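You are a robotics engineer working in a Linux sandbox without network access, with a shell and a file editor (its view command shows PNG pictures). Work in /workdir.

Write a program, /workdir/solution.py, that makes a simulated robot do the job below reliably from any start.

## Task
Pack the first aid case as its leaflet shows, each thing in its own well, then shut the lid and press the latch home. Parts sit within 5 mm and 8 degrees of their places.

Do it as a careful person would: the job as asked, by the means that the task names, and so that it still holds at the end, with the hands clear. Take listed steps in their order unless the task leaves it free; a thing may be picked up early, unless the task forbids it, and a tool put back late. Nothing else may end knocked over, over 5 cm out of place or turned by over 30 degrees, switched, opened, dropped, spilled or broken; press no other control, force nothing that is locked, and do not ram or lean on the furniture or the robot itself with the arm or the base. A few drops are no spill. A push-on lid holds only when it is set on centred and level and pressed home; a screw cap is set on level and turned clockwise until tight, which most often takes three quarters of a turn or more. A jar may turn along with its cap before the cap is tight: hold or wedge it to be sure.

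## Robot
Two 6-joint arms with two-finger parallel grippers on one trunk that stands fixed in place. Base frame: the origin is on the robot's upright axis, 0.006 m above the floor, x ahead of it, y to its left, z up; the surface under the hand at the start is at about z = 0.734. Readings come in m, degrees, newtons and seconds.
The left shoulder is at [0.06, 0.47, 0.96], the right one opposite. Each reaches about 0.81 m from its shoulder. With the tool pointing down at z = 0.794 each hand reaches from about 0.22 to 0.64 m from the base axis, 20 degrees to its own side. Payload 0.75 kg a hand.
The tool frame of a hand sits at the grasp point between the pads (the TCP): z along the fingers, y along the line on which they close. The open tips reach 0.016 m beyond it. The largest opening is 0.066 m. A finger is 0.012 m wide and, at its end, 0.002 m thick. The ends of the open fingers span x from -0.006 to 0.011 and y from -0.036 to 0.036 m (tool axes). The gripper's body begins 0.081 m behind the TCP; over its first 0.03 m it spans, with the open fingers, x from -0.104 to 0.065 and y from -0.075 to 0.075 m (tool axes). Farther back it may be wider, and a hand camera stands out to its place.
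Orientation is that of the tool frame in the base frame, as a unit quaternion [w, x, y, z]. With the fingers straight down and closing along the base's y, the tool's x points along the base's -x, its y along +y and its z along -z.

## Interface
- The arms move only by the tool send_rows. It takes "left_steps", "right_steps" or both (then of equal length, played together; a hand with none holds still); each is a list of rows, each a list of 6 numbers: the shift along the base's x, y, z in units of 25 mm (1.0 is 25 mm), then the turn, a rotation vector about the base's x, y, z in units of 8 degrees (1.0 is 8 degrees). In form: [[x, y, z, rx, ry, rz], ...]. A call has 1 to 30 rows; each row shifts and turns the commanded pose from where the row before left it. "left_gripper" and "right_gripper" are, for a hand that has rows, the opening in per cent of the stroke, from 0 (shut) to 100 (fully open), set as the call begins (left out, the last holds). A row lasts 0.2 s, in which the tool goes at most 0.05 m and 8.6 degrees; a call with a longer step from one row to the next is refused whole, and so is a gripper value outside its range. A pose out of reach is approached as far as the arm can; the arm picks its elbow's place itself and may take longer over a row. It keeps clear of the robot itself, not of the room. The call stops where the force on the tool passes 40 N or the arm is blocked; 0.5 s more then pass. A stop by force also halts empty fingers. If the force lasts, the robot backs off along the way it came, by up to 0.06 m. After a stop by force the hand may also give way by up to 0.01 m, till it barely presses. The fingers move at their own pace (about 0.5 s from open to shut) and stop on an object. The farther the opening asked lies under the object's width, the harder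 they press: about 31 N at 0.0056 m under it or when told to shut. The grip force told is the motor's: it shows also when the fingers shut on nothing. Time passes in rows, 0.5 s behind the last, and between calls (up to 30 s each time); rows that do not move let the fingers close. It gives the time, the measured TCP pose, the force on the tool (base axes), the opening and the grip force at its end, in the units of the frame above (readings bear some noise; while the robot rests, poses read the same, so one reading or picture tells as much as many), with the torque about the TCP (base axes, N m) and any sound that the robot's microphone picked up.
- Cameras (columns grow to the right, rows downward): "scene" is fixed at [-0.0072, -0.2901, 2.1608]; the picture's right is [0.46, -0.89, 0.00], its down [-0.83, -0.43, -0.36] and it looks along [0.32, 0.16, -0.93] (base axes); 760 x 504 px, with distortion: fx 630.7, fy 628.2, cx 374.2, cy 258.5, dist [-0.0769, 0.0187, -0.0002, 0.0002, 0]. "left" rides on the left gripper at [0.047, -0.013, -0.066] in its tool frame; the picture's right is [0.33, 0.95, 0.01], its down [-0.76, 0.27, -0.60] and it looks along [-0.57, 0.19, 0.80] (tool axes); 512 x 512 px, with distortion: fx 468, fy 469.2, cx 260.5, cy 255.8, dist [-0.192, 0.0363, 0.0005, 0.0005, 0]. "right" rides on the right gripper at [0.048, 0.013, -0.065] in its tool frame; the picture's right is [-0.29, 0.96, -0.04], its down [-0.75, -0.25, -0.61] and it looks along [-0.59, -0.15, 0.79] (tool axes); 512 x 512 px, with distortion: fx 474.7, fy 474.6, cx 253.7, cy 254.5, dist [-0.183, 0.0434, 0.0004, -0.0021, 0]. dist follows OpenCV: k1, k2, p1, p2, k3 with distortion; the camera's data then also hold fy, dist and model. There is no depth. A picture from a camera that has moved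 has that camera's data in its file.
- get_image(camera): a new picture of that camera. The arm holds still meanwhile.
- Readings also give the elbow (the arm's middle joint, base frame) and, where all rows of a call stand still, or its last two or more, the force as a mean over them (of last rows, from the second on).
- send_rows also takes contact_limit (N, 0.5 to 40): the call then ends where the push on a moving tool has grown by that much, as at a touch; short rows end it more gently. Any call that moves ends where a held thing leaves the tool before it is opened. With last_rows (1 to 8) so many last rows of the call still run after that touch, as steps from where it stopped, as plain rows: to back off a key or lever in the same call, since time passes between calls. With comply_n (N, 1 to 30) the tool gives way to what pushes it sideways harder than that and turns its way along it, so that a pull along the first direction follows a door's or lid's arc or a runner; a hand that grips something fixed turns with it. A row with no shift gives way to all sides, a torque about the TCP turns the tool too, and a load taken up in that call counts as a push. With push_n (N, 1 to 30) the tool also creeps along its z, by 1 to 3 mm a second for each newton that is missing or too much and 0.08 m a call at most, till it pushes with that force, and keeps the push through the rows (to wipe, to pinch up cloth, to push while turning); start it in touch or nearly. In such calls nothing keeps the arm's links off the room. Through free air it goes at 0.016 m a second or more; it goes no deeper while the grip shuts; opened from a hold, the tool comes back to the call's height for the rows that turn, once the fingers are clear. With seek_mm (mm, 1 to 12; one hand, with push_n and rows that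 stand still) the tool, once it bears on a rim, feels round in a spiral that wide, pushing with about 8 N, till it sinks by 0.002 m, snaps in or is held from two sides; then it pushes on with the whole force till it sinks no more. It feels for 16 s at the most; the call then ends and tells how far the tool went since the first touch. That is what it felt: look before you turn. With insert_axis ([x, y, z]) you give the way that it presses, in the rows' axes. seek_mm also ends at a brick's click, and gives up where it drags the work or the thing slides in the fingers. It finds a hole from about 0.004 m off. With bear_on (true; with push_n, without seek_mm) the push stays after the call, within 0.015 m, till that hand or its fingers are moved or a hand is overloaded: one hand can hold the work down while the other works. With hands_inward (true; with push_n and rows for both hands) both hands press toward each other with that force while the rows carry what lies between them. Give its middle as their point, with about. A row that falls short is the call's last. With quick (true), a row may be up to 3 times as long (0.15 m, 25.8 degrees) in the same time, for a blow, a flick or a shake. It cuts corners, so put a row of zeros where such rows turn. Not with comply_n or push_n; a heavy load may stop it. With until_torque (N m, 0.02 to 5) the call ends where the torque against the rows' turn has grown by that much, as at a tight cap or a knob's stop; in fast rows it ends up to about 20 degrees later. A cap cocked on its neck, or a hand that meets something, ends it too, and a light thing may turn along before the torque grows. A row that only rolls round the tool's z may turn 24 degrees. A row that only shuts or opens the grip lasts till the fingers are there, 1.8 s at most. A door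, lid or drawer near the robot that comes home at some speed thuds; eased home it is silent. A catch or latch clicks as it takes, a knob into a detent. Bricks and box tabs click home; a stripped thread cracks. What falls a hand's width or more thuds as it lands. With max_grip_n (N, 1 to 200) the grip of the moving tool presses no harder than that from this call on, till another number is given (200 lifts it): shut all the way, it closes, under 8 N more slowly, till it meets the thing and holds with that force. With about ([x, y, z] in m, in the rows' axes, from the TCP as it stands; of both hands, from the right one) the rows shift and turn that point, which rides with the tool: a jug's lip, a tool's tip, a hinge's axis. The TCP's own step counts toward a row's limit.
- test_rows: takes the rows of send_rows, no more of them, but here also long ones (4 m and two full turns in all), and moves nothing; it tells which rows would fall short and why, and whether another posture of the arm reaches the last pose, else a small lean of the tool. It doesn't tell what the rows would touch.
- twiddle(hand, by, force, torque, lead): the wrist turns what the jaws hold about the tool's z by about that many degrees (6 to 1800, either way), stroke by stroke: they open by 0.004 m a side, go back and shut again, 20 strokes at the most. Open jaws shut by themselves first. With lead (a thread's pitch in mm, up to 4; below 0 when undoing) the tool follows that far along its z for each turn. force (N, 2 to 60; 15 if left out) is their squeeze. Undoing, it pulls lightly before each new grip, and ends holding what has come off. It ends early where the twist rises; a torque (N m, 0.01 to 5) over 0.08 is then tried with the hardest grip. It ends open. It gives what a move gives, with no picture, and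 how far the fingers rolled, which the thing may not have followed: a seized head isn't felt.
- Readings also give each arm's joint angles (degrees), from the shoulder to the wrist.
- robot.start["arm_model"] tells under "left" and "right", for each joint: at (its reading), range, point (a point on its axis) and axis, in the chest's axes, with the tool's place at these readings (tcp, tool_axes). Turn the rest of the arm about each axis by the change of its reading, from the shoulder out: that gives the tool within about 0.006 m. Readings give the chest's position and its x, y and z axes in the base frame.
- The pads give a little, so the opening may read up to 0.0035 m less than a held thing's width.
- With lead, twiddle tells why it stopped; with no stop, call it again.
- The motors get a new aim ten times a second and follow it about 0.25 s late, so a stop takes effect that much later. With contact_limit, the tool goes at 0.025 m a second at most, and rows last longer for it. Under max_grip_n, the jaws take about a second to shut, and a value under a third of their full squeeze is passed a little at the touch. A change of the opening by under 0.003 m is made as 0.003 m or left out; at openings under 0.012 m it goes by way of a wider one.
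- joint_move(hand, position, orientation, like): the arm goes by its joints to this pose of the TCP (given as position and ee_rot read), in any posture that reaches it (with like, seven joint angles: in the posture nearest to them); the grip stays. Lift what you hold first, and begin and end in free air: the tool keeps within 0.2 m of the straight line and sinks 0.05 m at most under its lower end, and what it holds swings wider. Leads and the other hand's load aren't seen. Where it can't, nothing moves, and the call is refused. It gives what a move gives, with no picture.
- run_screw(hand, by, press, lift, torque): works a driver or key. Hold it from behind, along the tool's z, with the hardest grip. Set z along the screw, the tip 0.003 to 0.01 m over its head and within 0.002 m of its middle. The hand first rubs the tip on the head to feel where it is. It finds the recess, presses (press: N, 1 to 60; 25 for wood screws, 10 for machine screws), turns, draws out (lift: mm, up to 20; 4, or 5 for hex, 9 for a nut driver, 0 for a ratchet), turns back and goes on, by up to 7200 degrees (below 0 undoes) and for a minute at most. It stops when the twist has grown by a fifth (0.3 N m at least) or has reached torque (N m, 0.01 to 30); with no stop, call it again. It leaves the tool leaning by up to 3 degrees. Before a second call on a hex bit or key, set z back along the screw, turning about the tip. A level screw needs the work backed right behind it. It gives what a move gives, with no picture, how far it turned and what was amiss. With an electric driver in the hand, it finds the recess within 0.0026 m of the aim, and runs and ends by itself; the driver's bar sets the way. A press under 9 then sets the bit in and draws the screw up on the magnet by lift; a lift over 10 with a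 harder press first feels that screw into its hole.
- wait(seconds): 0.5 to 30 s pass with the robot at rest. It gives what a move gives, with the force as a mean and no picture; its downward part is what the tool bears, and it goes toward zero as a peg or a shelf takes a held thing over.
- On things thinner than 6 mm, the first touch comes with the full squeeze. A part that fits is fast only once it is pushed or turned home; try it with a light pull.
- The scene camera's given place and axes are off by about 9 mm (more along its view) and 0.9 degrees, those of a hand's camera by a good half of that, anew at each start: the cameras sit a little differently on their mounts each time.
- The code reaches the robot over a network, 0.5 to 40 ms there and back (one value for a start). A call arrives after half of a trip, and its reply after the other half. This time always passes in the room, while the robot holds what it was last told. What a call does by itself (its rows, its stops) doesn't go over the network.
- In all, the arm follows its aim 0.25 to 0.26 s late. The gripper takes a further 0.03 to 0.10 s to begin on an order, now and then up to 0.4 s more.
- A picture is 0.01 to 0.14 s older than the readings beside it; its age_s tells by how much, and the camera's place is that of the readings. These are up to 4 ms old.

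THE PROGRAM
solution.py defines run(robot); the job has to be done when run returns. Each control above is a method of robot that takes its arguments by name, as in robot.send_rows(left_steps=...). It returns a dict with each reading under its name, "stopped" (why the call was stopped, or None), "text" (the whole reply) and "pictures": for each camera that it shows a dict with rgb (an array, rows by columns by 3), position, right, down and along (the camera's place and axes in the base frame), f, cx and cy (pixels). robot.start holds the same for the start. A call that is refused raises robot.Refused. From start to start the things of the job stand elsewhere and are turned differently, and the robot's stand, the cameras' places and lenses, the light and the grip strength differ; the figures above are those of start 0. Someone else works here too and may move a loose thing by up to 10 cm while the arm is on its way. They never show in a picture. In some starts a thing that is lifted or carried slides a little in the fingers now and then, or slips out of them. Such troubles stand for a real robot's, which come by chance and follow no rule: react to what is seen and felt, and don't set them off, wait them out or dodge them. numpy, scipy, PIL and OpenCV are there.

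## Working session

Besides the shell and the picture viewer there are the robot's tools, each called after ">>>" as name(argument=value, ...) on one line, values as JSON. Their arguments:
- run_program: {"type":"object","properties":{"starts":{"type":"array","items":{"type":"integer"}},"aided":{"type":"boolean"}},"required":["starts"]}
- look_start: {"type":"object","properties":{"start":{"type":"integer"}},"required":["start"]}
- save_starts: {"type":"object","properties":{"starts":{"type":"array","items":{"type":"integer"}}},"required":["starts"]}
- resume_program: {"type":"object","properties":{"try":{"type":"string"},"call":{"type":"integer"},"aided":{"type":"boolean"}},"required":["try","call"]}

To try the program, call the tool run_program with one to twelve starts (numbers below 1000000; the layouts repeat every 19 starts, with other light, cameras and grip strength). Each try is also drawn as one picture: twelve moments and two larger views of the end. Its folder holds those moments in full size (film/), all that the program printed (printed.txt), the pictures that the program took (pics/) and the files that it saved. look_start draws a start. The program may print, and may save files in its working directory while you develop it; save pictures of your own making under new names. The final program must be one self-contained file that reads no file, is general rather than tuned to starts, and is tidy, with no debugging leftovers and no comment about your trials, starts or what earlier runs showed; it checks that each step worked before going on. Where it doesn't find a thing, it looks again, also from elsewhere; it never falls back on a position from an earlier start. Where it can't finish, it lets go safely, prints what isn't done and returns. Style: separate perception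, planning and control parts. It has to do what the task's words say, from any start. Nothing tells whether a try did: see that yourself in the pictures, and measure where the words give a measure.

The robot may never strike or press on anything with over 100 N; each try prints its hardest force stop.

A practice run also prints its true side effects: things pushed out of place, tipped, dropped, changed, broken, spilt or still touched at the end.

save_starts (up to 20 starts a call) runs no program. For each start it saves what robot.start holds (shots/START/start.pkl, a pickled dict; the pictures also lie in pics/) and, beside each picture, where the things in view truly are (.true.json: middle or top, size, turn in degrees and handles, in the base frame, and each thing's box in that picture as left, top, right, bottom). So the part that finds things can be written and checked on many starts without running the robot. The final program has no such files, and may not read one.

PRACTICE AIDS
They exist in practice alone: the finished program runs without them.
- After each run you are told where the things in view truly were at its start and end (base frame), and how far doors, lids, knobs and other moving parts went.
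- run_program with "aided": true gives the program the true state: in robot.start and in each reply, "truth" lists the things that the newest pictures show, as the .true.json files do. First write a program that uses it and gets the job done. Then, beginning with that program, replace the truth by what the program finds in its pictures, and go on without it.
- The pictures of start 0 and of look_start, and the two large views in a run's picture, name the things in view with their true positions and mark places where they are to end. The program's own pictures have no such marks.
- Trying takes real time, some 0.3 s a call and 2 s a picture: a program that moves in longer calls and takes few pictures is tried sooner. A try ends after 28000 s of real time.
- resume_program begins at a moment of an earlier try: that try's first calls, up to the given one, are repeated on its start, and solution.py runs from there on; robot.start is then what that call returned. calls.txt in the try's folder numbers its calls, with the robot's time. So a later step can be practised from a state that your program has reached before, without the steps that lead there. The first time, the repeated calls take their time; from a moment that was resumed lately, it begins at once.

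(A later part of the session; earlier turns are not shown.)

View /workdir/tmp/v.png

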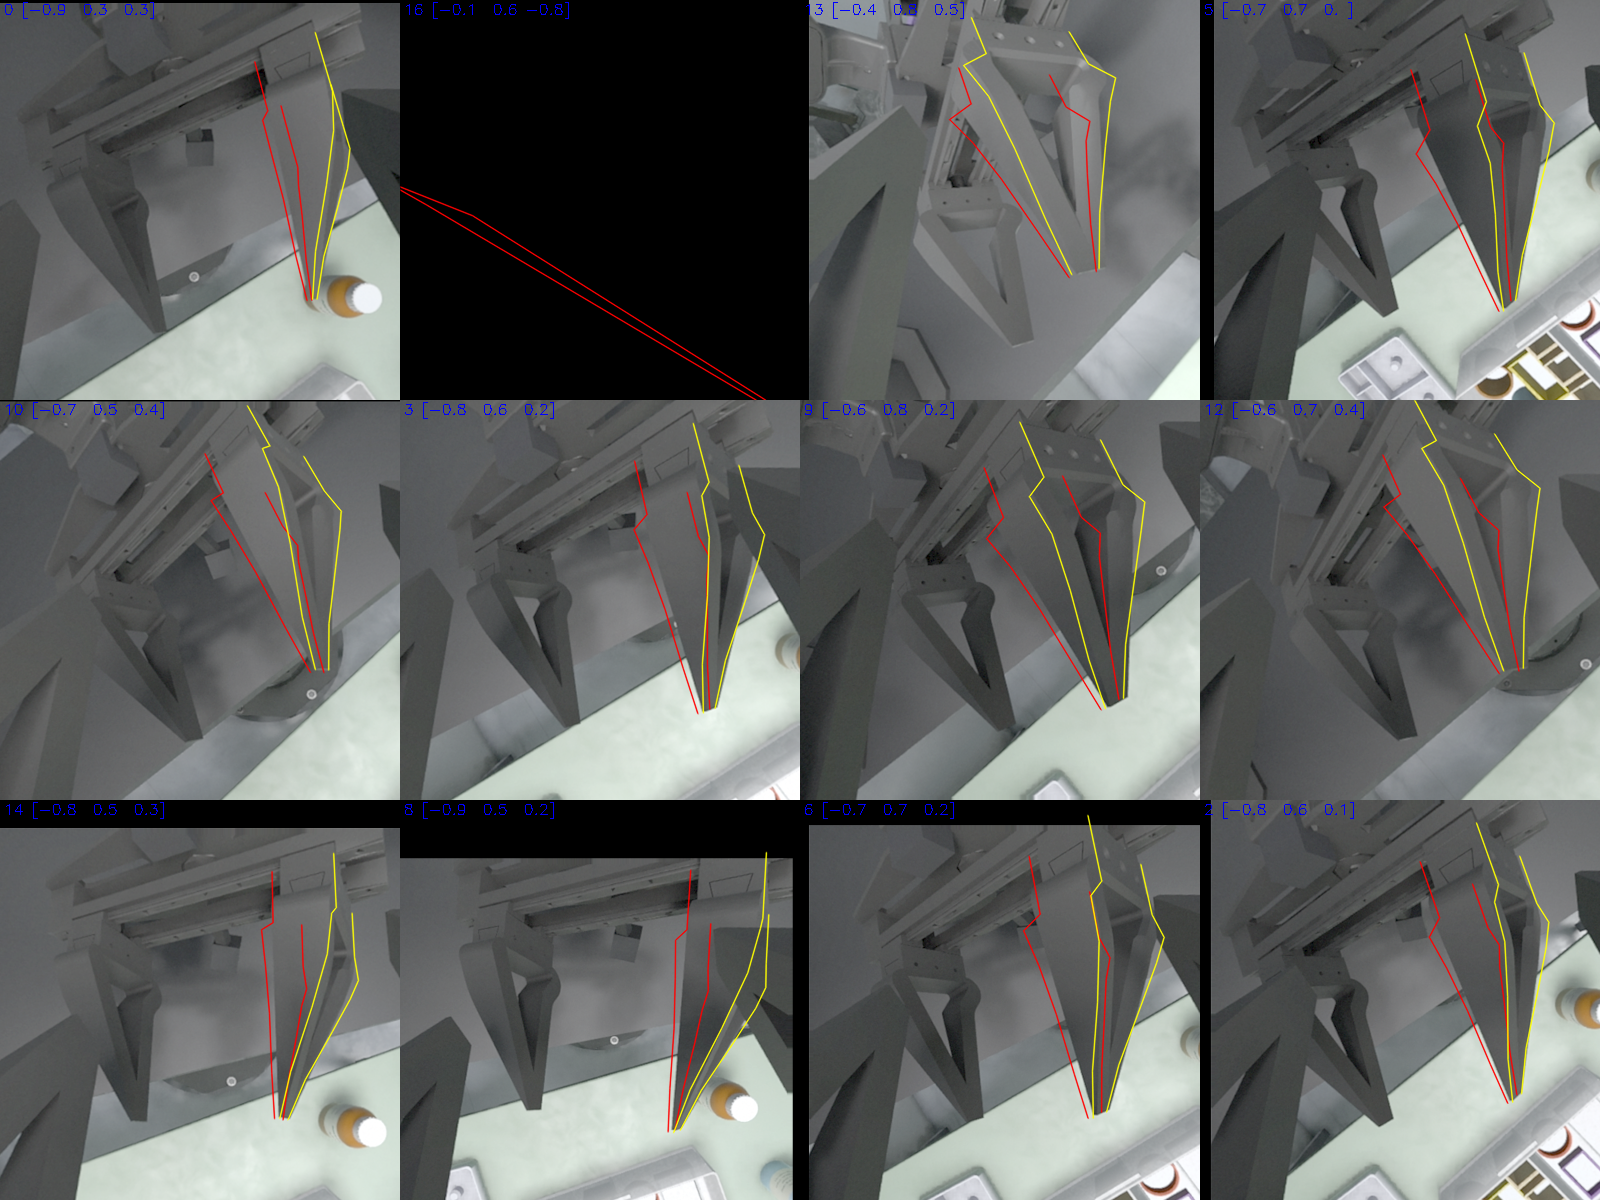

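```bash
cd /workdir && ls -la src dev runs && wc -l src/* dev/*.py
```

```text
dev:
total 44
drwxr-xr-x 3 agent agent 4096 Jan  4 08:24 .
drwxr-xr-x 9 agent agent 4096 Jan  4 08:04 ..
drwxr-xr-x 2 agent agent 4096 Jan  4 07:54 __pycache__
-rw-r--r-- 1 agent agent  933 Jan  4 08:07 armfit.py
-rw-r--r-- 1 agent agent 2857 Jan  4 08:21 ba.py
-rw-r--r-- 1 agent agent 1829 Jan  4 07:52 base0.py
-rw-r--r-- 1 agent agent 2094 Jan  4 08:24 data.py
-rw-r--r-- 1 agent agent 2188 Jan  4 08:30 exp_common.py
-rw-r--r-- 1 agent agent 2802 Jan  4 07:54 kin0.py
-rw-r--r-- 1 agent agent  484 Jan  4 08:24 lib.py
-rw-r--r-- 1 agent agent 1741 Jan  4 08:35 rec.py

runs:
total 92
drwxr-xr-x 23 agent agent 4096 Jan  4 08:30 .
drwxr-xr-x  9 agent agent 4096 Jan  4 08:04 ..
drwxr-xr-x  3 agent agent 4096 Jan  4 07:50 002_start1
drwxr-xr-x  4 agent agent 4096 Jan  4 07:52 003_start1
drwxr-xr-x  4 agent agent 4096 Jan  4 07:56 004_start1
drwxr-xr-x  4 agent agent 4096 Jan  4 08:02 005_start1
drwxr-xr-x  4 agent agent 4096 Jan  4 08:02 005_start11
drwxr-xr-x  4 agent agent 4096 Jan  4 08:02 005_start18
drwxr-xr-x  4 agent agent 4096 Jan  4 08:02 005_start9
drwxr-xr-x  4 agent agent 4096 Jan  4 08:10 006_start19
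drwxr-xr-x  4 agent agent 4096 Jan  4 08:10 006_start21
drwxr-xr-x  4 agent agent 4096 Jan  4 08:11 006_start23
drwxr-xr-x  4 agent agent 4096 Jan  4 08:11 006_start25
drwxr-xr-x  4 agent agent 4096 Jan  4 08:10 006_start27
drwxr-xr-x  4 agent agent 4096 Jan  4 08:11 006_start29
drwxr-xr-x  4 agent agent 4096 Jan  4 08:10 006_start31
drwxr-xr-x  4 agent agent 4096 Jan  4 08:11 006_start32
drwxr-xr-x  4 agent agent 4096 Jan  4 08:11 006_start35
drwxr-xr-x  4 agent agent 4096 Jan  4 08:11 006_start36
drwxr-xr-x  4 agent agent 4096 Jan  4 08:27 007_start15
drwxr-xr-x  4 agent agent 4096 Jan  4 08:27 007_start18
drwxr-xr-x  4 agent agent 4096 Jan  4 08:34 008_start1
drwxr-xr-x  4 agent agent 4096 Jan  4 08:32 008_start9

src:
total 84
drwxr-xr-x 2 agent agent  4096 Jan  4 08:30 .
drwxr-xr-x 9 agent agent  4096 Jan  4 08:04 ..
-rw-r--r-- 1 agent agent  2615 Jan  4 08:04 00_geometry.py
-rw-r--r-- 1 agent agent  8371 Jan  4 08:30 10_shape.py
-rw-r--r-- 1 agent agent  3976 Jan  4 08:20 15_robot.py
-rw-r--r-- 1 agent agent  9819 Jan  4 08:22 20_things.py
-rw-r--r-- 1 agent agent 11115 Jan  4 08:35 30_edges.py
-rw-r--r-- 1 agent agent  8152 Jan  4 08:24 35_world.py
-rw-r--r-- 1 agent agent  1853 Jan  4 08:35 40_find.py
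-rw-r--r-- 1 agent agent 11780 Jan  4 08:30 50_plan.py
-rw-r--r-- 1 agent agent  4391 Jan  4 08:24 60_control.py
   83 src/00_geometry.py
  171 src/10_shape.py
   77 src/15_robot.py
  180 src/20_things.py
  208 src/30_edges.py
  187 src/35_world.py
   38 src/40_find.py
  209 src/50_plan.py
   87 src/60_control.py
   17 dev/armfit.py
   44 dev/ba.py
   31 dev/base0.py
   37 dev/data.py
   33 dev/exp_common.py
   51 dev/kin0.py
    7 dev/lib.py
   34 dev/rec.py
 1494 total
```

```bash
cd /workdir && cat src/00_geometry.py src/10_shape.py src/15_robot.py
```

```text
"""Packs the first aid case as its leaflet shows, shuts the lid and presses the latch home.

The file has five parts: geometry, models of the robot and the things, perception, planning and
control. Lengths are in metres and angles in radians, except in the models' tables (millimetres).
"""
import itertools
from dataclasses import dataclass, field

import cv2
import numpy as np
from scipy.spatial.transform import Rotation

# ==================================================================================================
# Geometry
# ==================================================================================================

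MM = 0.001
DEG = np.pi / 180
X, Y, Z = np.eye(3)


def unit(v):
    return v / np.maximum(np.linalg.norm(v, axis=-1, keepdims=True), 1e-12)


def wrap(angle, period=2 * np.pi):
    return (angle + period / 2) % period - period / 2


def shift(x=0.0, y=0.0, z=0.0):
    """Translation as 4 x 4 matrices; like all helpers here it works on batches too."""
    v = np.stack(np.broadcast_arrays(x, y, z), -1)
    pose = np.zeros(v.shape[:-1] + (4, 4)) + np.eye(4)
    pose[..., :3, 3] = v
    return pose


def turn(axis, angle):
    """Rotation about coordinate axis number `axis`."""
    i, j = (axis + 1) % 3, (axis + 2) % 3
    pose = np.zeros(np.shape(angle) + (4, 4)) + np.eye(4)
    pose[..., i, i] = pose[..., j, j] = np.cos(angle)
    pose[..., j, i] = np.sin(angle)
    pose[..., i, j] = -pose[..., j, i]
    return pose


def inverse(pose):
    result = np.zeros_like(pose) + np.eye(4)
    result[..., :3, :3] = np.swapaxes(pose[..., :3, :3], -1, -2)
    result[..., :3, 3:] = -result[..., :3, :3] @ pose[..., :3, 3:]
    return result


def to_pose(step):
    """Pose from six numbers: a translation and a rotation vector."""
    step = np.asarray(step, float)
    pose = shift(*np.moveaxis(step[..., :3], -1, 0))
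    rotation = Rotation.from_rotvec(step[..., 3:].reshape(-1, 3).copy()).as_matrix()
    pose[..., :3, :3] = rotation.reshape(step.shape[:-1] + (3, 3))
    return pose


def to_step(pose):
    vector = Rotation.from_matrix(pose[..., :3, :3].reshape(-1, 3, 3).copy()).as_rotvec()
    return np.concatenate([pose[..., :3, 3], vector.reshape(pose.shape[:-2] + (3,))], -1)


def carry(pose, points):
    """Points (n, 3) taken through one pose or a batch of poses."""
    return points @ np.swapaxes(pose[..., :3, :3], -1, -2) + pose[..., None, :3, 3]


def scaled(pose, factor):
    result = pose.copy()
    result[..., :3, 3] *= np.asarray(factor)[..., None]
    return result


def heading(vector):
    return np.arctan2(vector[..., 1], vector[..., 0])


# ==================================================================================================
# Models
# ==================================================================================================

WALL = 2.45
TABLE, WHITE, GREY, LILAC = (159, 176, 159), (240, 240, 240), (205, 205, 205), (218, 216, 230)
BEIGE, YELLOW, PURPLE, BLUE = (220, 194, 150), (222, 195, 50), (134, 91, 175), (112, 164, 205)
BROWN, RED, GREEN, PAPER = (165, 100, 40), (215, 70, 55), (45, 150, 85), (232, 226, 212)


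class Shape:
    """A coloured solid made of upright boxes and of profiles turned about upright axes.

    Boxes, bands and edges serve the cameras; the coarser blocks serve to keep clear of it.
    """

    def __init__(self, spacing=3.0):
        self.spacing = spacing
        self.boxes = np.zeros((0, 9))  # low corner, high corner, colour
        self.bands = np.zeros((0, 9))  # axis x, y, then r0, z0, r1, z1, colour
        self.edges = np.zeros((0, 6))  # point, tangent
        self.blocks = np.zeros((0, 8))  # middle, half size, radius of the corners, wall if hollow

    def block(self, xs, ys, zs, wall=0.0, radius=0.0):
        extent = np.array([xs, ys, zs], float)
        row = np.r_[extent.mean(1), np.ptp(extent, axis=1) / 2, radius, wall] * MM
        self.blocks = np.vstack([self.blocks, row])
        return self

    def post(self, x, y, r, zs, wall=0.0):
        return self.block((x - r, x + r), (y - r, y + r), zs, wall, r)

    def line(self, a, b):
        a, b = np.array(a, float), np.array(b, float)
        count = int(np.linalg.norm(b - a) / self.spacing)
        points = a + (b - a) * (np.arange(count)[:, None] + 0.5) / max(count, 1)
        self.edges = np.vstack([self.edges, np.c_[points * MM, np.tile(unit(b - a), (count, 1))]])

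    def outline(self, xs, ys, z, cut=0.0):
        for k in (0, 1):
            self.line((xs[0] + cut, ys[k], z), (xs[1] - cut, ys[k], z))
            self.line((xs[k], ys[0] + cut, z), (xs[k], ys[1] - cut, z))

    def circle(self, x, y, r, z):
        a = np.linspace(0, 2 * np.pi, int(2 * np.pi * r / self.spacing), endpoint=False)
        points = np.c_[x + r * np.cos(a), y + r * np.sin(a), z + 0 * a] * MM
        self.edges = np.vstack([self.edges, np.c_[points, -np.sin(a), np.cos(a), 0 * a]])

    def faces(self, xs, ys, zs, colour):
        self.boxes = np.vstack([self.boxes, np.r_[np.array([xs, ys, zs]).T.ravel() * MM, colour]])

    def frame(self, xs, ys, zs):
        for z in zs:
            self.outline(xs, ys, z)
        for x, y in itertools.product(xs, ys):
            self.line((x, y, zs[0]), (x, y, zs[1]))

    def box(self, xs, ys, zs, colour):
        self.faces(xs, ys, zs, colour)
        self.frame(xs, ys, zs)
        return self.block(xs, ys, zs)

    def walls(self, xs, ys, zs, wall, colour):
        self.faces((xs[0], xs[0] + wall), ys, zs, colour)
        self.faces((xs[1] - wall, xs[1]), ys, zs, colour)
        self.faces(xs, (ys[0], ys[0] + wall), zs, colour)
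        self.faces(xs, (ys[1] - wall, ys[1]), zs, colour)
        return self.block(xs, ys, zs, wall)

    def tub(self, x, y, height, floor, colour):
        """An open box with thin walls; its corners are rounded, so only its rim gives edges."""
        self.faces((-x, x), (-y, y), (0, floor), colour)
        self.outline((-x, x), (-y, y), height, 8)
        self.outline((WALL - x, x - WALL), (WALL - y, y - WALL), height, 6)
        return self.walls((-x, x), (-y, y), (0, height), WALL, colour).block((-x, x), (-y, y), (0, floor))

    def lathe(self, profile, x=0.0, y=0.0):
        """Profile rows: radius, height, colour of the band that ends there, is it a sharp edge."""
        for (r0, z0, *_), (r1, z1, colour, _) in zip(profile, profile[1:]):
            band = np.r_[np.array([x, y, r0, z0, r1, z1]) * MM, colour]
            self.bands = np.vstack([self.bands, band])
        for r, z, _, sharp in profile:
            if sharp:
                self.circle(x, y, r, z)
        return self

    def finish(self):
        x, y, r0, z0, r1, z1 = self.bands[:, :6].T
        r = np.maximum(r0, r1)
        corners = np.vstack([self.boxes[:, :3], self.boxes[:, 3:6], np.c_[x - r, y - r, z0],
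                             np.c_[x + r, y + r, z1]])
        self.middle, self.half = (corners.max(0) + corners.min(0)) / 2, np.ptp(corners, axis=0) / 2
        self.reach = np.linalg.norm(self.half)
        return self

    def edges_from(self, eye):
        """The sharp edges and the outlines of the round parts, as seen from `eye`."""
        found = [self.edges]
        for x, y, r0, z0, r1, z1 in self.bands[:, :6]:
            count = int(round(np.hypot(r1 - r0, z1 - z0) / (self.spacing * MM)))
            if z1 - z0 < MM or count == 0:
                continue
            slope = (r1 - r0) / (z1 - z0)
            cosine = (r0 + slope * (eye[2] - z0)) / max(np.hypot(eye[0] - x, eye[1] - y), 1e-9)
            if abs(cosine) >= 1:
                continue
            for a in heading(eye - [x, y, 0]) + np.array([-1, 1]) * np.arccos(cosine):
                ends = np.array([[x + r * np.cos(a), y + r * np.sin(a), z]
                                 for r, z in ((r0, z0), (r1, z1))])
                points = ends[0] + (ends[1] - ends[0]) * (np.arange(count)[:, None] + 0.5) / count
                found.append(np.c_[points, np.tile(unit(ends[1] - ends[0]), (count, 1))])
        return np.vstack(found)

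    def cast(self, eye, rays):
        """First hit of each ray: its parameter (inf for a miss), the normal and the colour."""
        depth, normal, colour = np.full(len(rays), np.inf), np.zeros_like(rays), np.zeros_like(rays)
        for table, hits in ((self.boxes, self._cast_boxes), (self.bands, self._cast_bands)):
            if len(table) and len(rays):
                t, n, c = hits(eye, rays)
                first = t < depth
                depth[first], normal[first], colour[first] = t[first], n[first], c[first]
        return depth, normal, colour

    def _cast_boxes(self, eye, rays):
        slowness = 1 / np.where(np.abs(rays) < 1e-9, 1e-9, rays).T[:, :, None]
        low = (self.boxes[:, :3] - eye).T[:, None, :] * slowness
        high = (self.boxes[:, 3:6] - eye).T[:, None, :] * slowness
        entry = np.minimum(low, high)
        t = entry.max(0)
        t[(t > np.maximum(low, high).min(0)) | (t < 0)] = np.inf
        every, first = np.arange(len(rays)), t.argmin(1)
        normal = -np.sign(rays) * np.eye(3)[entry[:, every, first].argmax(0)]
        return t[every, first], normal, self.boxes[first, 6:]

    def _cast_bands(self, eye, rays):
        x, y, r0, z0, r1, z1 = self.bands[:, :6].T
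        dx, dy, dz = rays.T[:, :, None]
        ex, ey, ez = eye[0] - x, eye[1] - y, eye[2] - z0
        rise, flare = z1 - z0, r1 - r0
        reach = r0 * rise + flare * ez
        a = rise ** 2 * (dx * dx + dy * dy) - (flare * dz) ** 2
        b = rise ** 2 * (ex * dx + ey * dy) - reach * flare * dz
        c = rise ** 2 * (ex * ex + ey * ey) - reach ** 2
        a = np.where(np.abs(a) < 1e-18, 1e-18, a)
        square = np.where(rise == 0, 0, b * b - a * c)
        root = np.sqrt(np.maximum(square, 0))
        best = np.full(a.shape, np.inf)
        for t in ((-b - root) / a, (-b + root) / a):
            radius = np.sqrt((ex + t * dx) ** 2 + (ey + t * dy) ** 2)
            part = np.where(rise == 0, (radius - r0) / np.where(flare == 0, 1, flare),
                            (ez + t * dz) / np.where(rise == 0, 1, rise))
            best = np.where((square >= 0) & (t > 0) & (t < best) & (part >= 0) & (part <= 1), t, best)
        first = best.argmin(1)
        t = best[np.arange(len(rays)), first]
        hit = eye + np.minimum(t, 9)[:, None] * rays
        outward = unit(hit[:, :2] - self.bands[first, :2])
        return t, unit(np.c_[outward * rise[first, None], -flare[first]]), self.bands[first, 6:]


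def block_distance(points, size):
    """Signed distance of points, taken from a block's middle, to the block of that size."""
    x, y, z = (np.abs(points[..., k]) - size[..., k] for k in range(3))
    radius, wall = size[..., 3], size[..., 4]

    def corner(a, b):
        return np.sqrt(np.maximum(a, 0) ** 2 + np.maximum(b, 0) ** 2) + np.minimum(np.maximum(a, b), 0)

    flat = corner(x + radius, y + radius) - radius
    return corner(np.where(wall > 0, np.maximum(flat, -flat - wall), flat), z)


HANDS = ("left", "right")
SHOULDER = {"left": np.array([0.06, 0.47, 0.96]), "right": np.array([0.06, -0.47, 0.96])}
MIRROR = {"left": np.array([-1, 1, 1, -1, 1, -1]), "right": np.ones(6)}
ELBOW, FOREARM, WRIST = (0.05955, 0.0, 0.3), 0.3, 0.1998
LOWEST = np.array([-100, -70, 28, -160, 14, -171]) * DEG
HIGHEST = np.array([100, 68, 165, 160, 122, 171]) * DEG
AXES = (2, 1, 1, 2, 1, 2)
MASSES = ((1, 0.80, (0.012, 0, 0.207)), (2, 0.79, (0, 0, 0.106)), (3, 0.32, (0, 0, -0.049)),
          (4, 0.41, (0.01, 0, 0.047)), (5, 0.72, (-0.01, 0, -0.1)))  # link, kg, centre
STROKE = 0.066
PAD = np.array([2.5, 0, 6]) * MM  # the middle of the pads in the tool frame
DOWN = np.diag([-1.0, 1, -1, 1])
# Cross-sections of a finger: tool z, half its width, its inner and outer face from the pad.
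FINGER = np.array([(-72, 20, 6, 28), (-52, 20, 6, 28), (-45, 29, 5, 28), (-35, 23, 4, 25),
                   (-20, 17, 3, 18), (0, 10, 1, 8), (16, 5, 0, 2)])
PALM = (Shape().block((-21, 21), (-75, 75), (-97, -72)).block((-31, 31), (-75, 75), (-104, -90))
        .block((-32, 32), (-36, 36), (-215, -97)).block((-106, -25), (-22, 22), (-135, -96))
        .block((25, 66), (-28, 28), (-115, -88)))
LIMBS = {1: Shape().block((-45, 100), (-60, 60), (0, 345)), 2: Shape().block((-42, 42), (-48, 48), (-40, 330))}


def link_frames(hand, q):
    """The frames of the six links at joint angles q; the last one is the tool's."""
    before = (SHOULDER[hand], (0, 0, 0), ELBOW, (0, 0, FOREARM), (0, 0, 0), (0, 0, WRIST))
    frames = [np.eye(4)]
    for joint, (offset, axis) in enumerate(zip(before, AXES)):
        frames.append(frames[-1] @ shift(*offset) @ turn(axis, q[..., joint]))
    return np.stack(frames[1:], -3)


def tool_pose(hand, q):
    return link_frames(hand, q)[..., 5, :, :]


def solve_joints(hand, pose):
    """Joint angles, elbow up, for tool poses; out of reach the elbow comes out straight."""
    wrist = pose[..., :3, 3] - WRIST * pose[..., :3, 2] - SHOULDER[hand]
    upper, crank = np.linalg.norm(ELBOW), np.arctan2(ELBOW[0], ELBOW[2])
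    span = np.linalg.norm(wrist, axis=-1)
    rise = np.arccos(np.clip((upper ** 2 + span ** 2 - FOREARM ** 2) / (2 * upper * span), -1, 1))
    bend = np.arccos(np.clip((span ** 2 - upper ** 2 - FOREARM ** 2) / (2 * upper * FOREARM), -1, 1))
    waist, lean = heading(wrist), np.arccos(wrist[..., 2] / span) - rise
    rest = turn(1, -lean - bend) @ turn(2, -waist) @ pose
    return np.stack([waist, lean - crank, bend + crank, heading(rest[..., :3, 2]),
                     np.arccos(np.clip(rest[..., 2, 2], -1, 1)),
                     np.arctan2(rest[..., 2, 1], -rest[..., 2, 0])], -1)


def weight_torques(hand, q):
    frames, torques = link_frames(hand, q), np.zeros(q.shape)
    for link, mass, centre in MASSES:
        place = carry(frames[..., link, :, :], np.array([centre]))[..., 0, :]
        for joint in range(link + 1):
            moment = np.cross(place - frames[..., joint, :3, 3], -9.81 * mass * Z)
            torques[..., joint] += (moment * frames[..., joint, :3, AXES[joint]]).sum(-1)
    return torques


def finger_points(side, opening, heights):
    """Points (height, 5, 3) along the four long edges and the back of a finger."""
    half, inner, outer = (np.interp(heights, FINGER[:, 0], FINGER[:, k]) * MM for k in (1, 2, 3))
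    rows = [np.c_[PAD[0] + k * half, side * (opening / 2 + face), np.asarray(heights) * MM]
            for k, face in ((-1, inner), (1, inner), (-1, outer), (0, outer), (1, outer))]
    return np.stack(rows, 1)


def spheres_in(shape, radius):
    """Rows of centre and radius that fill the blocks of a shape."""
    rows = []
    for block in shape.blocks:
        inner = np.maximum(block[3:6] - 0.75 * radius, 0)
        grid = [middle + np.linspace(-half, half, int(np.ceil(half / (0.75 * radius))) + 1)
                for middle, half in zip(block[:3], inner)]
        rows += [(*centre, radius) for centre in itertools.product(*grid)]
    return np.array(rows)
```

```bash
cd /workdir && cat src/20_things.py
```

```text
@dataclass
class Grasps:
    """Tool poses in a thing's frame, with the width gripped and how poor a hold each gives."""
    poses: np.ndarray
    widths: np.ndarray
    costs: np.ndarray

    @classmethod
    def around(cls, shape, contacts, tilts):
        """From contacts (frame with y across the jaws, width, cost), tilted about that y."""
        rows = [(frame @ turn(1, tilt * DEG) @ DOWN @ shift(*-PAD), width * MM, cost)
                for frame, width, cost in contacts for tilt in tilts]
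        poses, widths, costs = (np.array(column) for column in zip(*rows))
        points = carry(inverse(poses), shape.edges[::3, :3])
        behind = points[..., 2] < np.where(points[..., 0] > 0.03, -0.05, -0.064)
        clear = ~np.any(behind & (points[..., 0] < 0.07) & (points[..., 0] > -0.03), 1)
        for number in np.flatnonzero(clear):
            tips = [finger_points(side, widths[number] + 8 * MM, np.arange(-24, 17, 4)) for side in (-1, 1)]
            tips = carry(poses[number], np.reshape(tips, (-1, 3)))
            clear[number] = block_distance(tips[:, None] - shape.blocks[:, :3], shape.blocks[:, 3:]).min() > 3 * MM
        return cls(poses[clear], widths[clear], costs[clear])


@dataclass(eq=False)
class Kind:
    name: str
    shape: Shape
    rests: list = field(default_factory=lambda: [np.eye(4)])  # on a level top, the usual one first
    symmetry: np.ndarray = field(default_factory=lambda: np.eye(4)[None])
    grasps: Grasps = None
    squeeze: float = 20.0
    round: bool = False


def carton(name, size, colour):
    x, y, z = np.array(size) / 2
    shape = Shape(2.0).box((-x, x), (-y, y), (-z, z), colour).finish()
    contacts = []
    for facing, width, length in ((turn(2, np.pi / 2), 2 * x, y), (np.eye(4), 2 * y, x)):
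        for along in np.linspace(10 - length, length - 10, 1 + 2 * int(length / 18)) if width < 55 else ():
            for depth, cost in ((2, 1.0), (7, 0.3), (14, 0.0)):
                contacts.append((facing @ shift(along * MM, 0, (z - depth) * MM), width,
                                 cost + (along / 40) ** 2 + (width > 48)))
    rests = [shift(z=z * MM), shift(z=x * MM) @ turn(1, np.pi / 2), shift(z=y * MM) @ turn(0, np.pi / 2)]
    return Kind(name, shape, rests, turn(2, np.array([0, np.pi])),
                Grasps.around(shape, contacts, np.arange(-70, 71, 5)), squeeze=8.0)


def cylinder(name, profile, posts, holds, lies=False, either_end=False):
    """A round thing; `posts` enclose it, `holds` are heights to grip at, with width and cost."""
    shape = Shape(2.0).lathe(profile)
    for radius, heights in posts:
        shape.post(0, 0, radius, heights)
    shape.finish()
    rests = [shift(z=shape.half[2]), shift(z=shape.half[0]) @ turn(1, np.pi / 2)]
    symmetry = turn(2, np.arange(0, 360, 10) * DEG)
    if either_end:
        symmetry = np.concatenate([symmetry, DOWN @ symmetry])
    contacts = [(shift(z=height * MM), width, cost) for height, width, cost in holds]
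    return Kind(name, shape, rests[::-1] if lies else rests, symmetry,
                Grasps.around(shape, contacts, np.arange(-90, 91, 7.5)), round=True)


def bottle(name, colour):
    profile = [(0, -58.6, colour, 0), (20, -58.6, colour, 0), (22, -56, colour, 1), (22, -42, colour, 1),
               (22, 5, GREY, 1), (22, 16, colour, 0), (19, 28, colour, 0), (11, 38, colour, 0),
               (11, 42, colour, 0), (13, 42, WHITE, 1), (13, 58.6, WHITE, 1), (0, 58.6, WHITE, 0)]
    return cylinder(name, profile, [(22.2, (-58.6, 30)), (13, (30, 58.6))], [(49, 26, 0.0)])


def bandage(name, radius, half, band, holds):
    profile = [(0, -half, BEIGE, 0), (radius - 0.5, -half, BEIGE, 1), (radius, -band, BEIGE, 1),
               (radius, band, WHITE, 1), (radius - 0.5, half, BEIGE, 1), (0, half, BEIGE, 0)]
    return cylinder(name, profile, [(radius, (-half, half))],
                    [(height, 2 * radius, cost) for height, cost in holds], lies=True, either_end=True)


def pot():
    profile = [(0, -22.2, RED, 0), (20, -22.2, RED, 1), (20, -13, RED, 1), (20, 5, GREY, 1),
               (20, 10, RED, 0), (20.5, 10, RED, 0), (20.5, 22.2, RED, 1), (0, 22.2, RED, 0)]
    return cylinder("red balm pot", profile, [(20.7, (-22.2, 22.2))], [(20, 41.4, 0.8), (15, 41.4, 0.0)])


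def reel():
    profile = [(9.8, -13.3, RED, 1), (19.2, -13.3, RED, 1), (19.2, 12, GREY, 0), (19.2, 13.3, RED, 1),
               (9.8, 13.3, RED, 1), (9.8, -13.3, BROWN, 0)]
    return cylinder("plaster tape reel", profile, [(19.2, (-13.3, 13.3))], [(7, 38.4, 0.3), (3, 38.4, 0.0)])


def tray():
    shape = Shape().tub(59.6, 76.9, 27.6, 3, LILAC).box((19.1, 21.5), (-74.4, 74.4), (3, 27.6), LILAC)
    shape.box((-57.1, 19.1), (-1.2, 1.2), (3, 25.6), LILAC)
    peg = [(7.9, 3, LILAC, 1), (7.9, 17.2, LILAC, 1), (4.9, 21.1, LILAC, 1), (0, 21.1, LILAC, 0)]
    for side in (-1, 1):
        shape.box((21.5, 57.1), (35.1 * side - 1.2, 35.1 * side + 1.2), (3, 23.6), LILAC)
        shape.lathe(peg, -19.7, 37.6 * side).post(-19.7, 37.6 * side, 7.9, (3, 21.1))
    contacts = [(shift(x * MM, 0, 19 * MM), WALL, abs(x) / 15) for x in (0, -12, -24)]
    contacts += [(shift(20.3 * MM, y * MM, 19 * MM) @ turn(2, np.pi / 2), WALL, 1.5) for y in (-18, 18)]
    contacts += [(frame @ turn(2, np.pi), width, cost) for frame, width, cost in contacts]
    return Kind("lift out tray", shape.finish(), squeeze=200.0,
                grasps=Grasps.around(shape, contacts, np.arange(-55, 56, 5)))


def case():
    shape = Shape().tub(133, 81.1, RIM, FLOOR, WHITE).box((-7.75, -5.1), (-78.7, 78.7), (FLOOR, 76.1), WHITE)
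    for ys in ((-78.7, -73.9), (73.9, 78.7)):
        shape.faces((-130, -7.8), ys, (58.7, LEDGE), WHITE)
        shape.block((-130, -7.8), ys, (58.7, LEDGE)).outline((-130, -7.8), ys, LEDGE)
    wells = [(16.75, y, 20, 20, 47.7, BEIGE) for y in (-51.35, 0, 51.35)]
    wells += [(57.3, 0, 19.5, 41.7, 37.6, YELLOW), (-36.6, 32.6, 19.45, 30.3, 18.7, PURPLE),
              (-91.8, 0, 27.35, 58.9, 18.7, GREY)]
    for x, y, a, b, top, colour in wells:
        shape.walls((x - a, x + a), (y - b, y + b), (FLOOR, top), 3.2, colour)
        shape.frame((x - a, x + a), (y - b, y + b), (FLOOR, top))
        for z in (FLOOR, top - 1.6):
            shape.outline((x - a + 3.2, x + a - 3.2), (y - b + 3.2, y + b - 3.2), z)
    rings = [(103.75, 39.5, 26.3, 42.7, BLUE), (103.75, -39.5, 26.3, 42.7, BROWN), (-36.6, -34.6, 25, 18.7, RED)]
    for x, y, r, top, colour in rings:
        profile = [(r, FLOOR, colour, 1), (r, top, colour, 1), (r - 1.5, top, colour, 0),
                   (r - 2.9, top - 2, colour, 1), (r - 2.9, FLOOR, colour, 1)]
        shape.lathe(profile, x, y).post(x, y, r, (FLOOR, top), 2.9)
    return Kind("first aid case", shape.finish())


FLOOR, LEDGE, RIM = 4.0, 61.6, 93.05
HINGE, LATCH_PIVOT = shift(0, 83.3 * MM, 97.8 * MM), shift(0, -169 * MM, 11 * MM)
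LID = Shape().block((-133, 133), (-166, -2), (-3, 41)).block((-56, 56), (-92, -35), (41, 56))
LATCH = Shape().box((-38, 38), (-3, 0), (-45, 2), GREEN).finish()
CASE, TRAY, POT, REEL = case(), tray(), pot(), reel()
WHITE_CARTON = carton("white dressing carton", (45.4, 108.5, 35.5), WHITE)
PURPLE_CARTON = carton("purple lozenge carton", (29.6, 51.3, 49.3), PURPLE)
YELLOW_CARTON = carton("yellow plaster carton", (29.6, 73.9, 76.9), YELLOW)
SALINE, ANTISEPTIC = bottle("small saline bottle", (150, 190, 225)), bottle("small antiseptic bottle", BROWN)
LONG_BANDAGE = bandage("long crepe bandage", 14.1, 48.7, 16, [(39, 0.4), (32, 0.1), (22, 0.0)])
SHORT_BANDAGE = bandage("short crepe bandage", 13.0, 29.4, 13, [(0, 0.0), (12, 0.2), (20, 0.6)])


@dataclass(eq=False)
class Seat:
    """Where a thing belongs in its holder, and the ways in which it may be let go there."""
    kind: Kind
    holder: Kind
    foot: tuple  # the middle of its underside
    depth: float  # how far its well or peg guides it
    leans: tuple = ()  # degrees that it may still lean when let go
    gaps: tuple = (0,)  # how far above the bottom it may be let go
    rest: int = 0
    facing: float = 0.0

    @property
    def pose(self):
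        return shift(*np.array(self.foot) * MM) @ turn(2, self.facing) @ self.kind.rests[self.rest]

    def releases(self):
        """Poses in the holder and their costs."""
        tips = [(0, 0)] + list(itertools.product(self.leans, np.arange(0, 360, 45 if self.kind.round else 90)))
        foot, rows = shift(*np.array(self.foot) * MM), []
        for (lean, towards), gap in itertools.product(tips, self.gaps):
            tip = turn(2, towards * DEG) @ turn(1, lean * DEG) @ turn(2, -towards * DEG)
            pose = foot @ tip @ inverse(foot) @ self.pose
            sunk = [carry(p, self.kind.shape.edges[:, :3])[:, 2].min() for p in (self.pose, pose)]
            rows.append((shift(z=gap * MM + sunk[0] - sunk[1]) @ pose, 0.2 * lean + 0.1 * gap))
        return (np.array(column) for column in zip(*rows))


# The leaflet's steps in their order; within a step the order is free.
STEPS = (
    [Seat(WHITE_CARTON, CASE, (-91.8, 0, FLOOR), 14.7, (4, 8, 12), (0, 8, 17, 26, 35)),
     Seat(PURPLE_CARTON, CASE, (-36.6, 32.6, FLOOR), 14.7, (4, 8), (0, 8, 17, 26)),
     Seat(POT, CASE, (-36.6, -34.6, FLOOR), 14.7, (4, 8), (0, 8, 17, 26))],
    [Seat(YELLOW_CARTON, CASE, (57.3, 0, FLOOR), 33.6, (3,), (2, 10, 18))],
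    [Seat(LONG_BANDAGE, CASE, (16.75, y, FLOOR), 43.7, (), (2, 12, 24), rest=1) for y in (51.35, 0, -51.35)],
    [Seat(SALINE, CASE, (103.75, 39.5, FLOOR), 38.7, (), (1, 10)),
     Seat(ANTISEPTIC, CASE, (103.75, -39.5, FLOOR), 38.7, (), (1, 10))],
    [Seat(TRAY, CASE, (-69.2, 0, LEDGE), RIM - LEDGE)],
    [Seat(SHORT_BANDAGE, TRAY, (39.3, 0, 3), 24.6, (), (0, 5, 10, 15, 20), facing=np.pi / 2),
     Seat(REEL, TRAY, (-19.7, 37.6, 3), 18.1, (), (1, 6, 12)), Seat(REEL, TRAY, (-19.7, -37.6, 3), 18.1, (), (1, 6, 12))],
)
```

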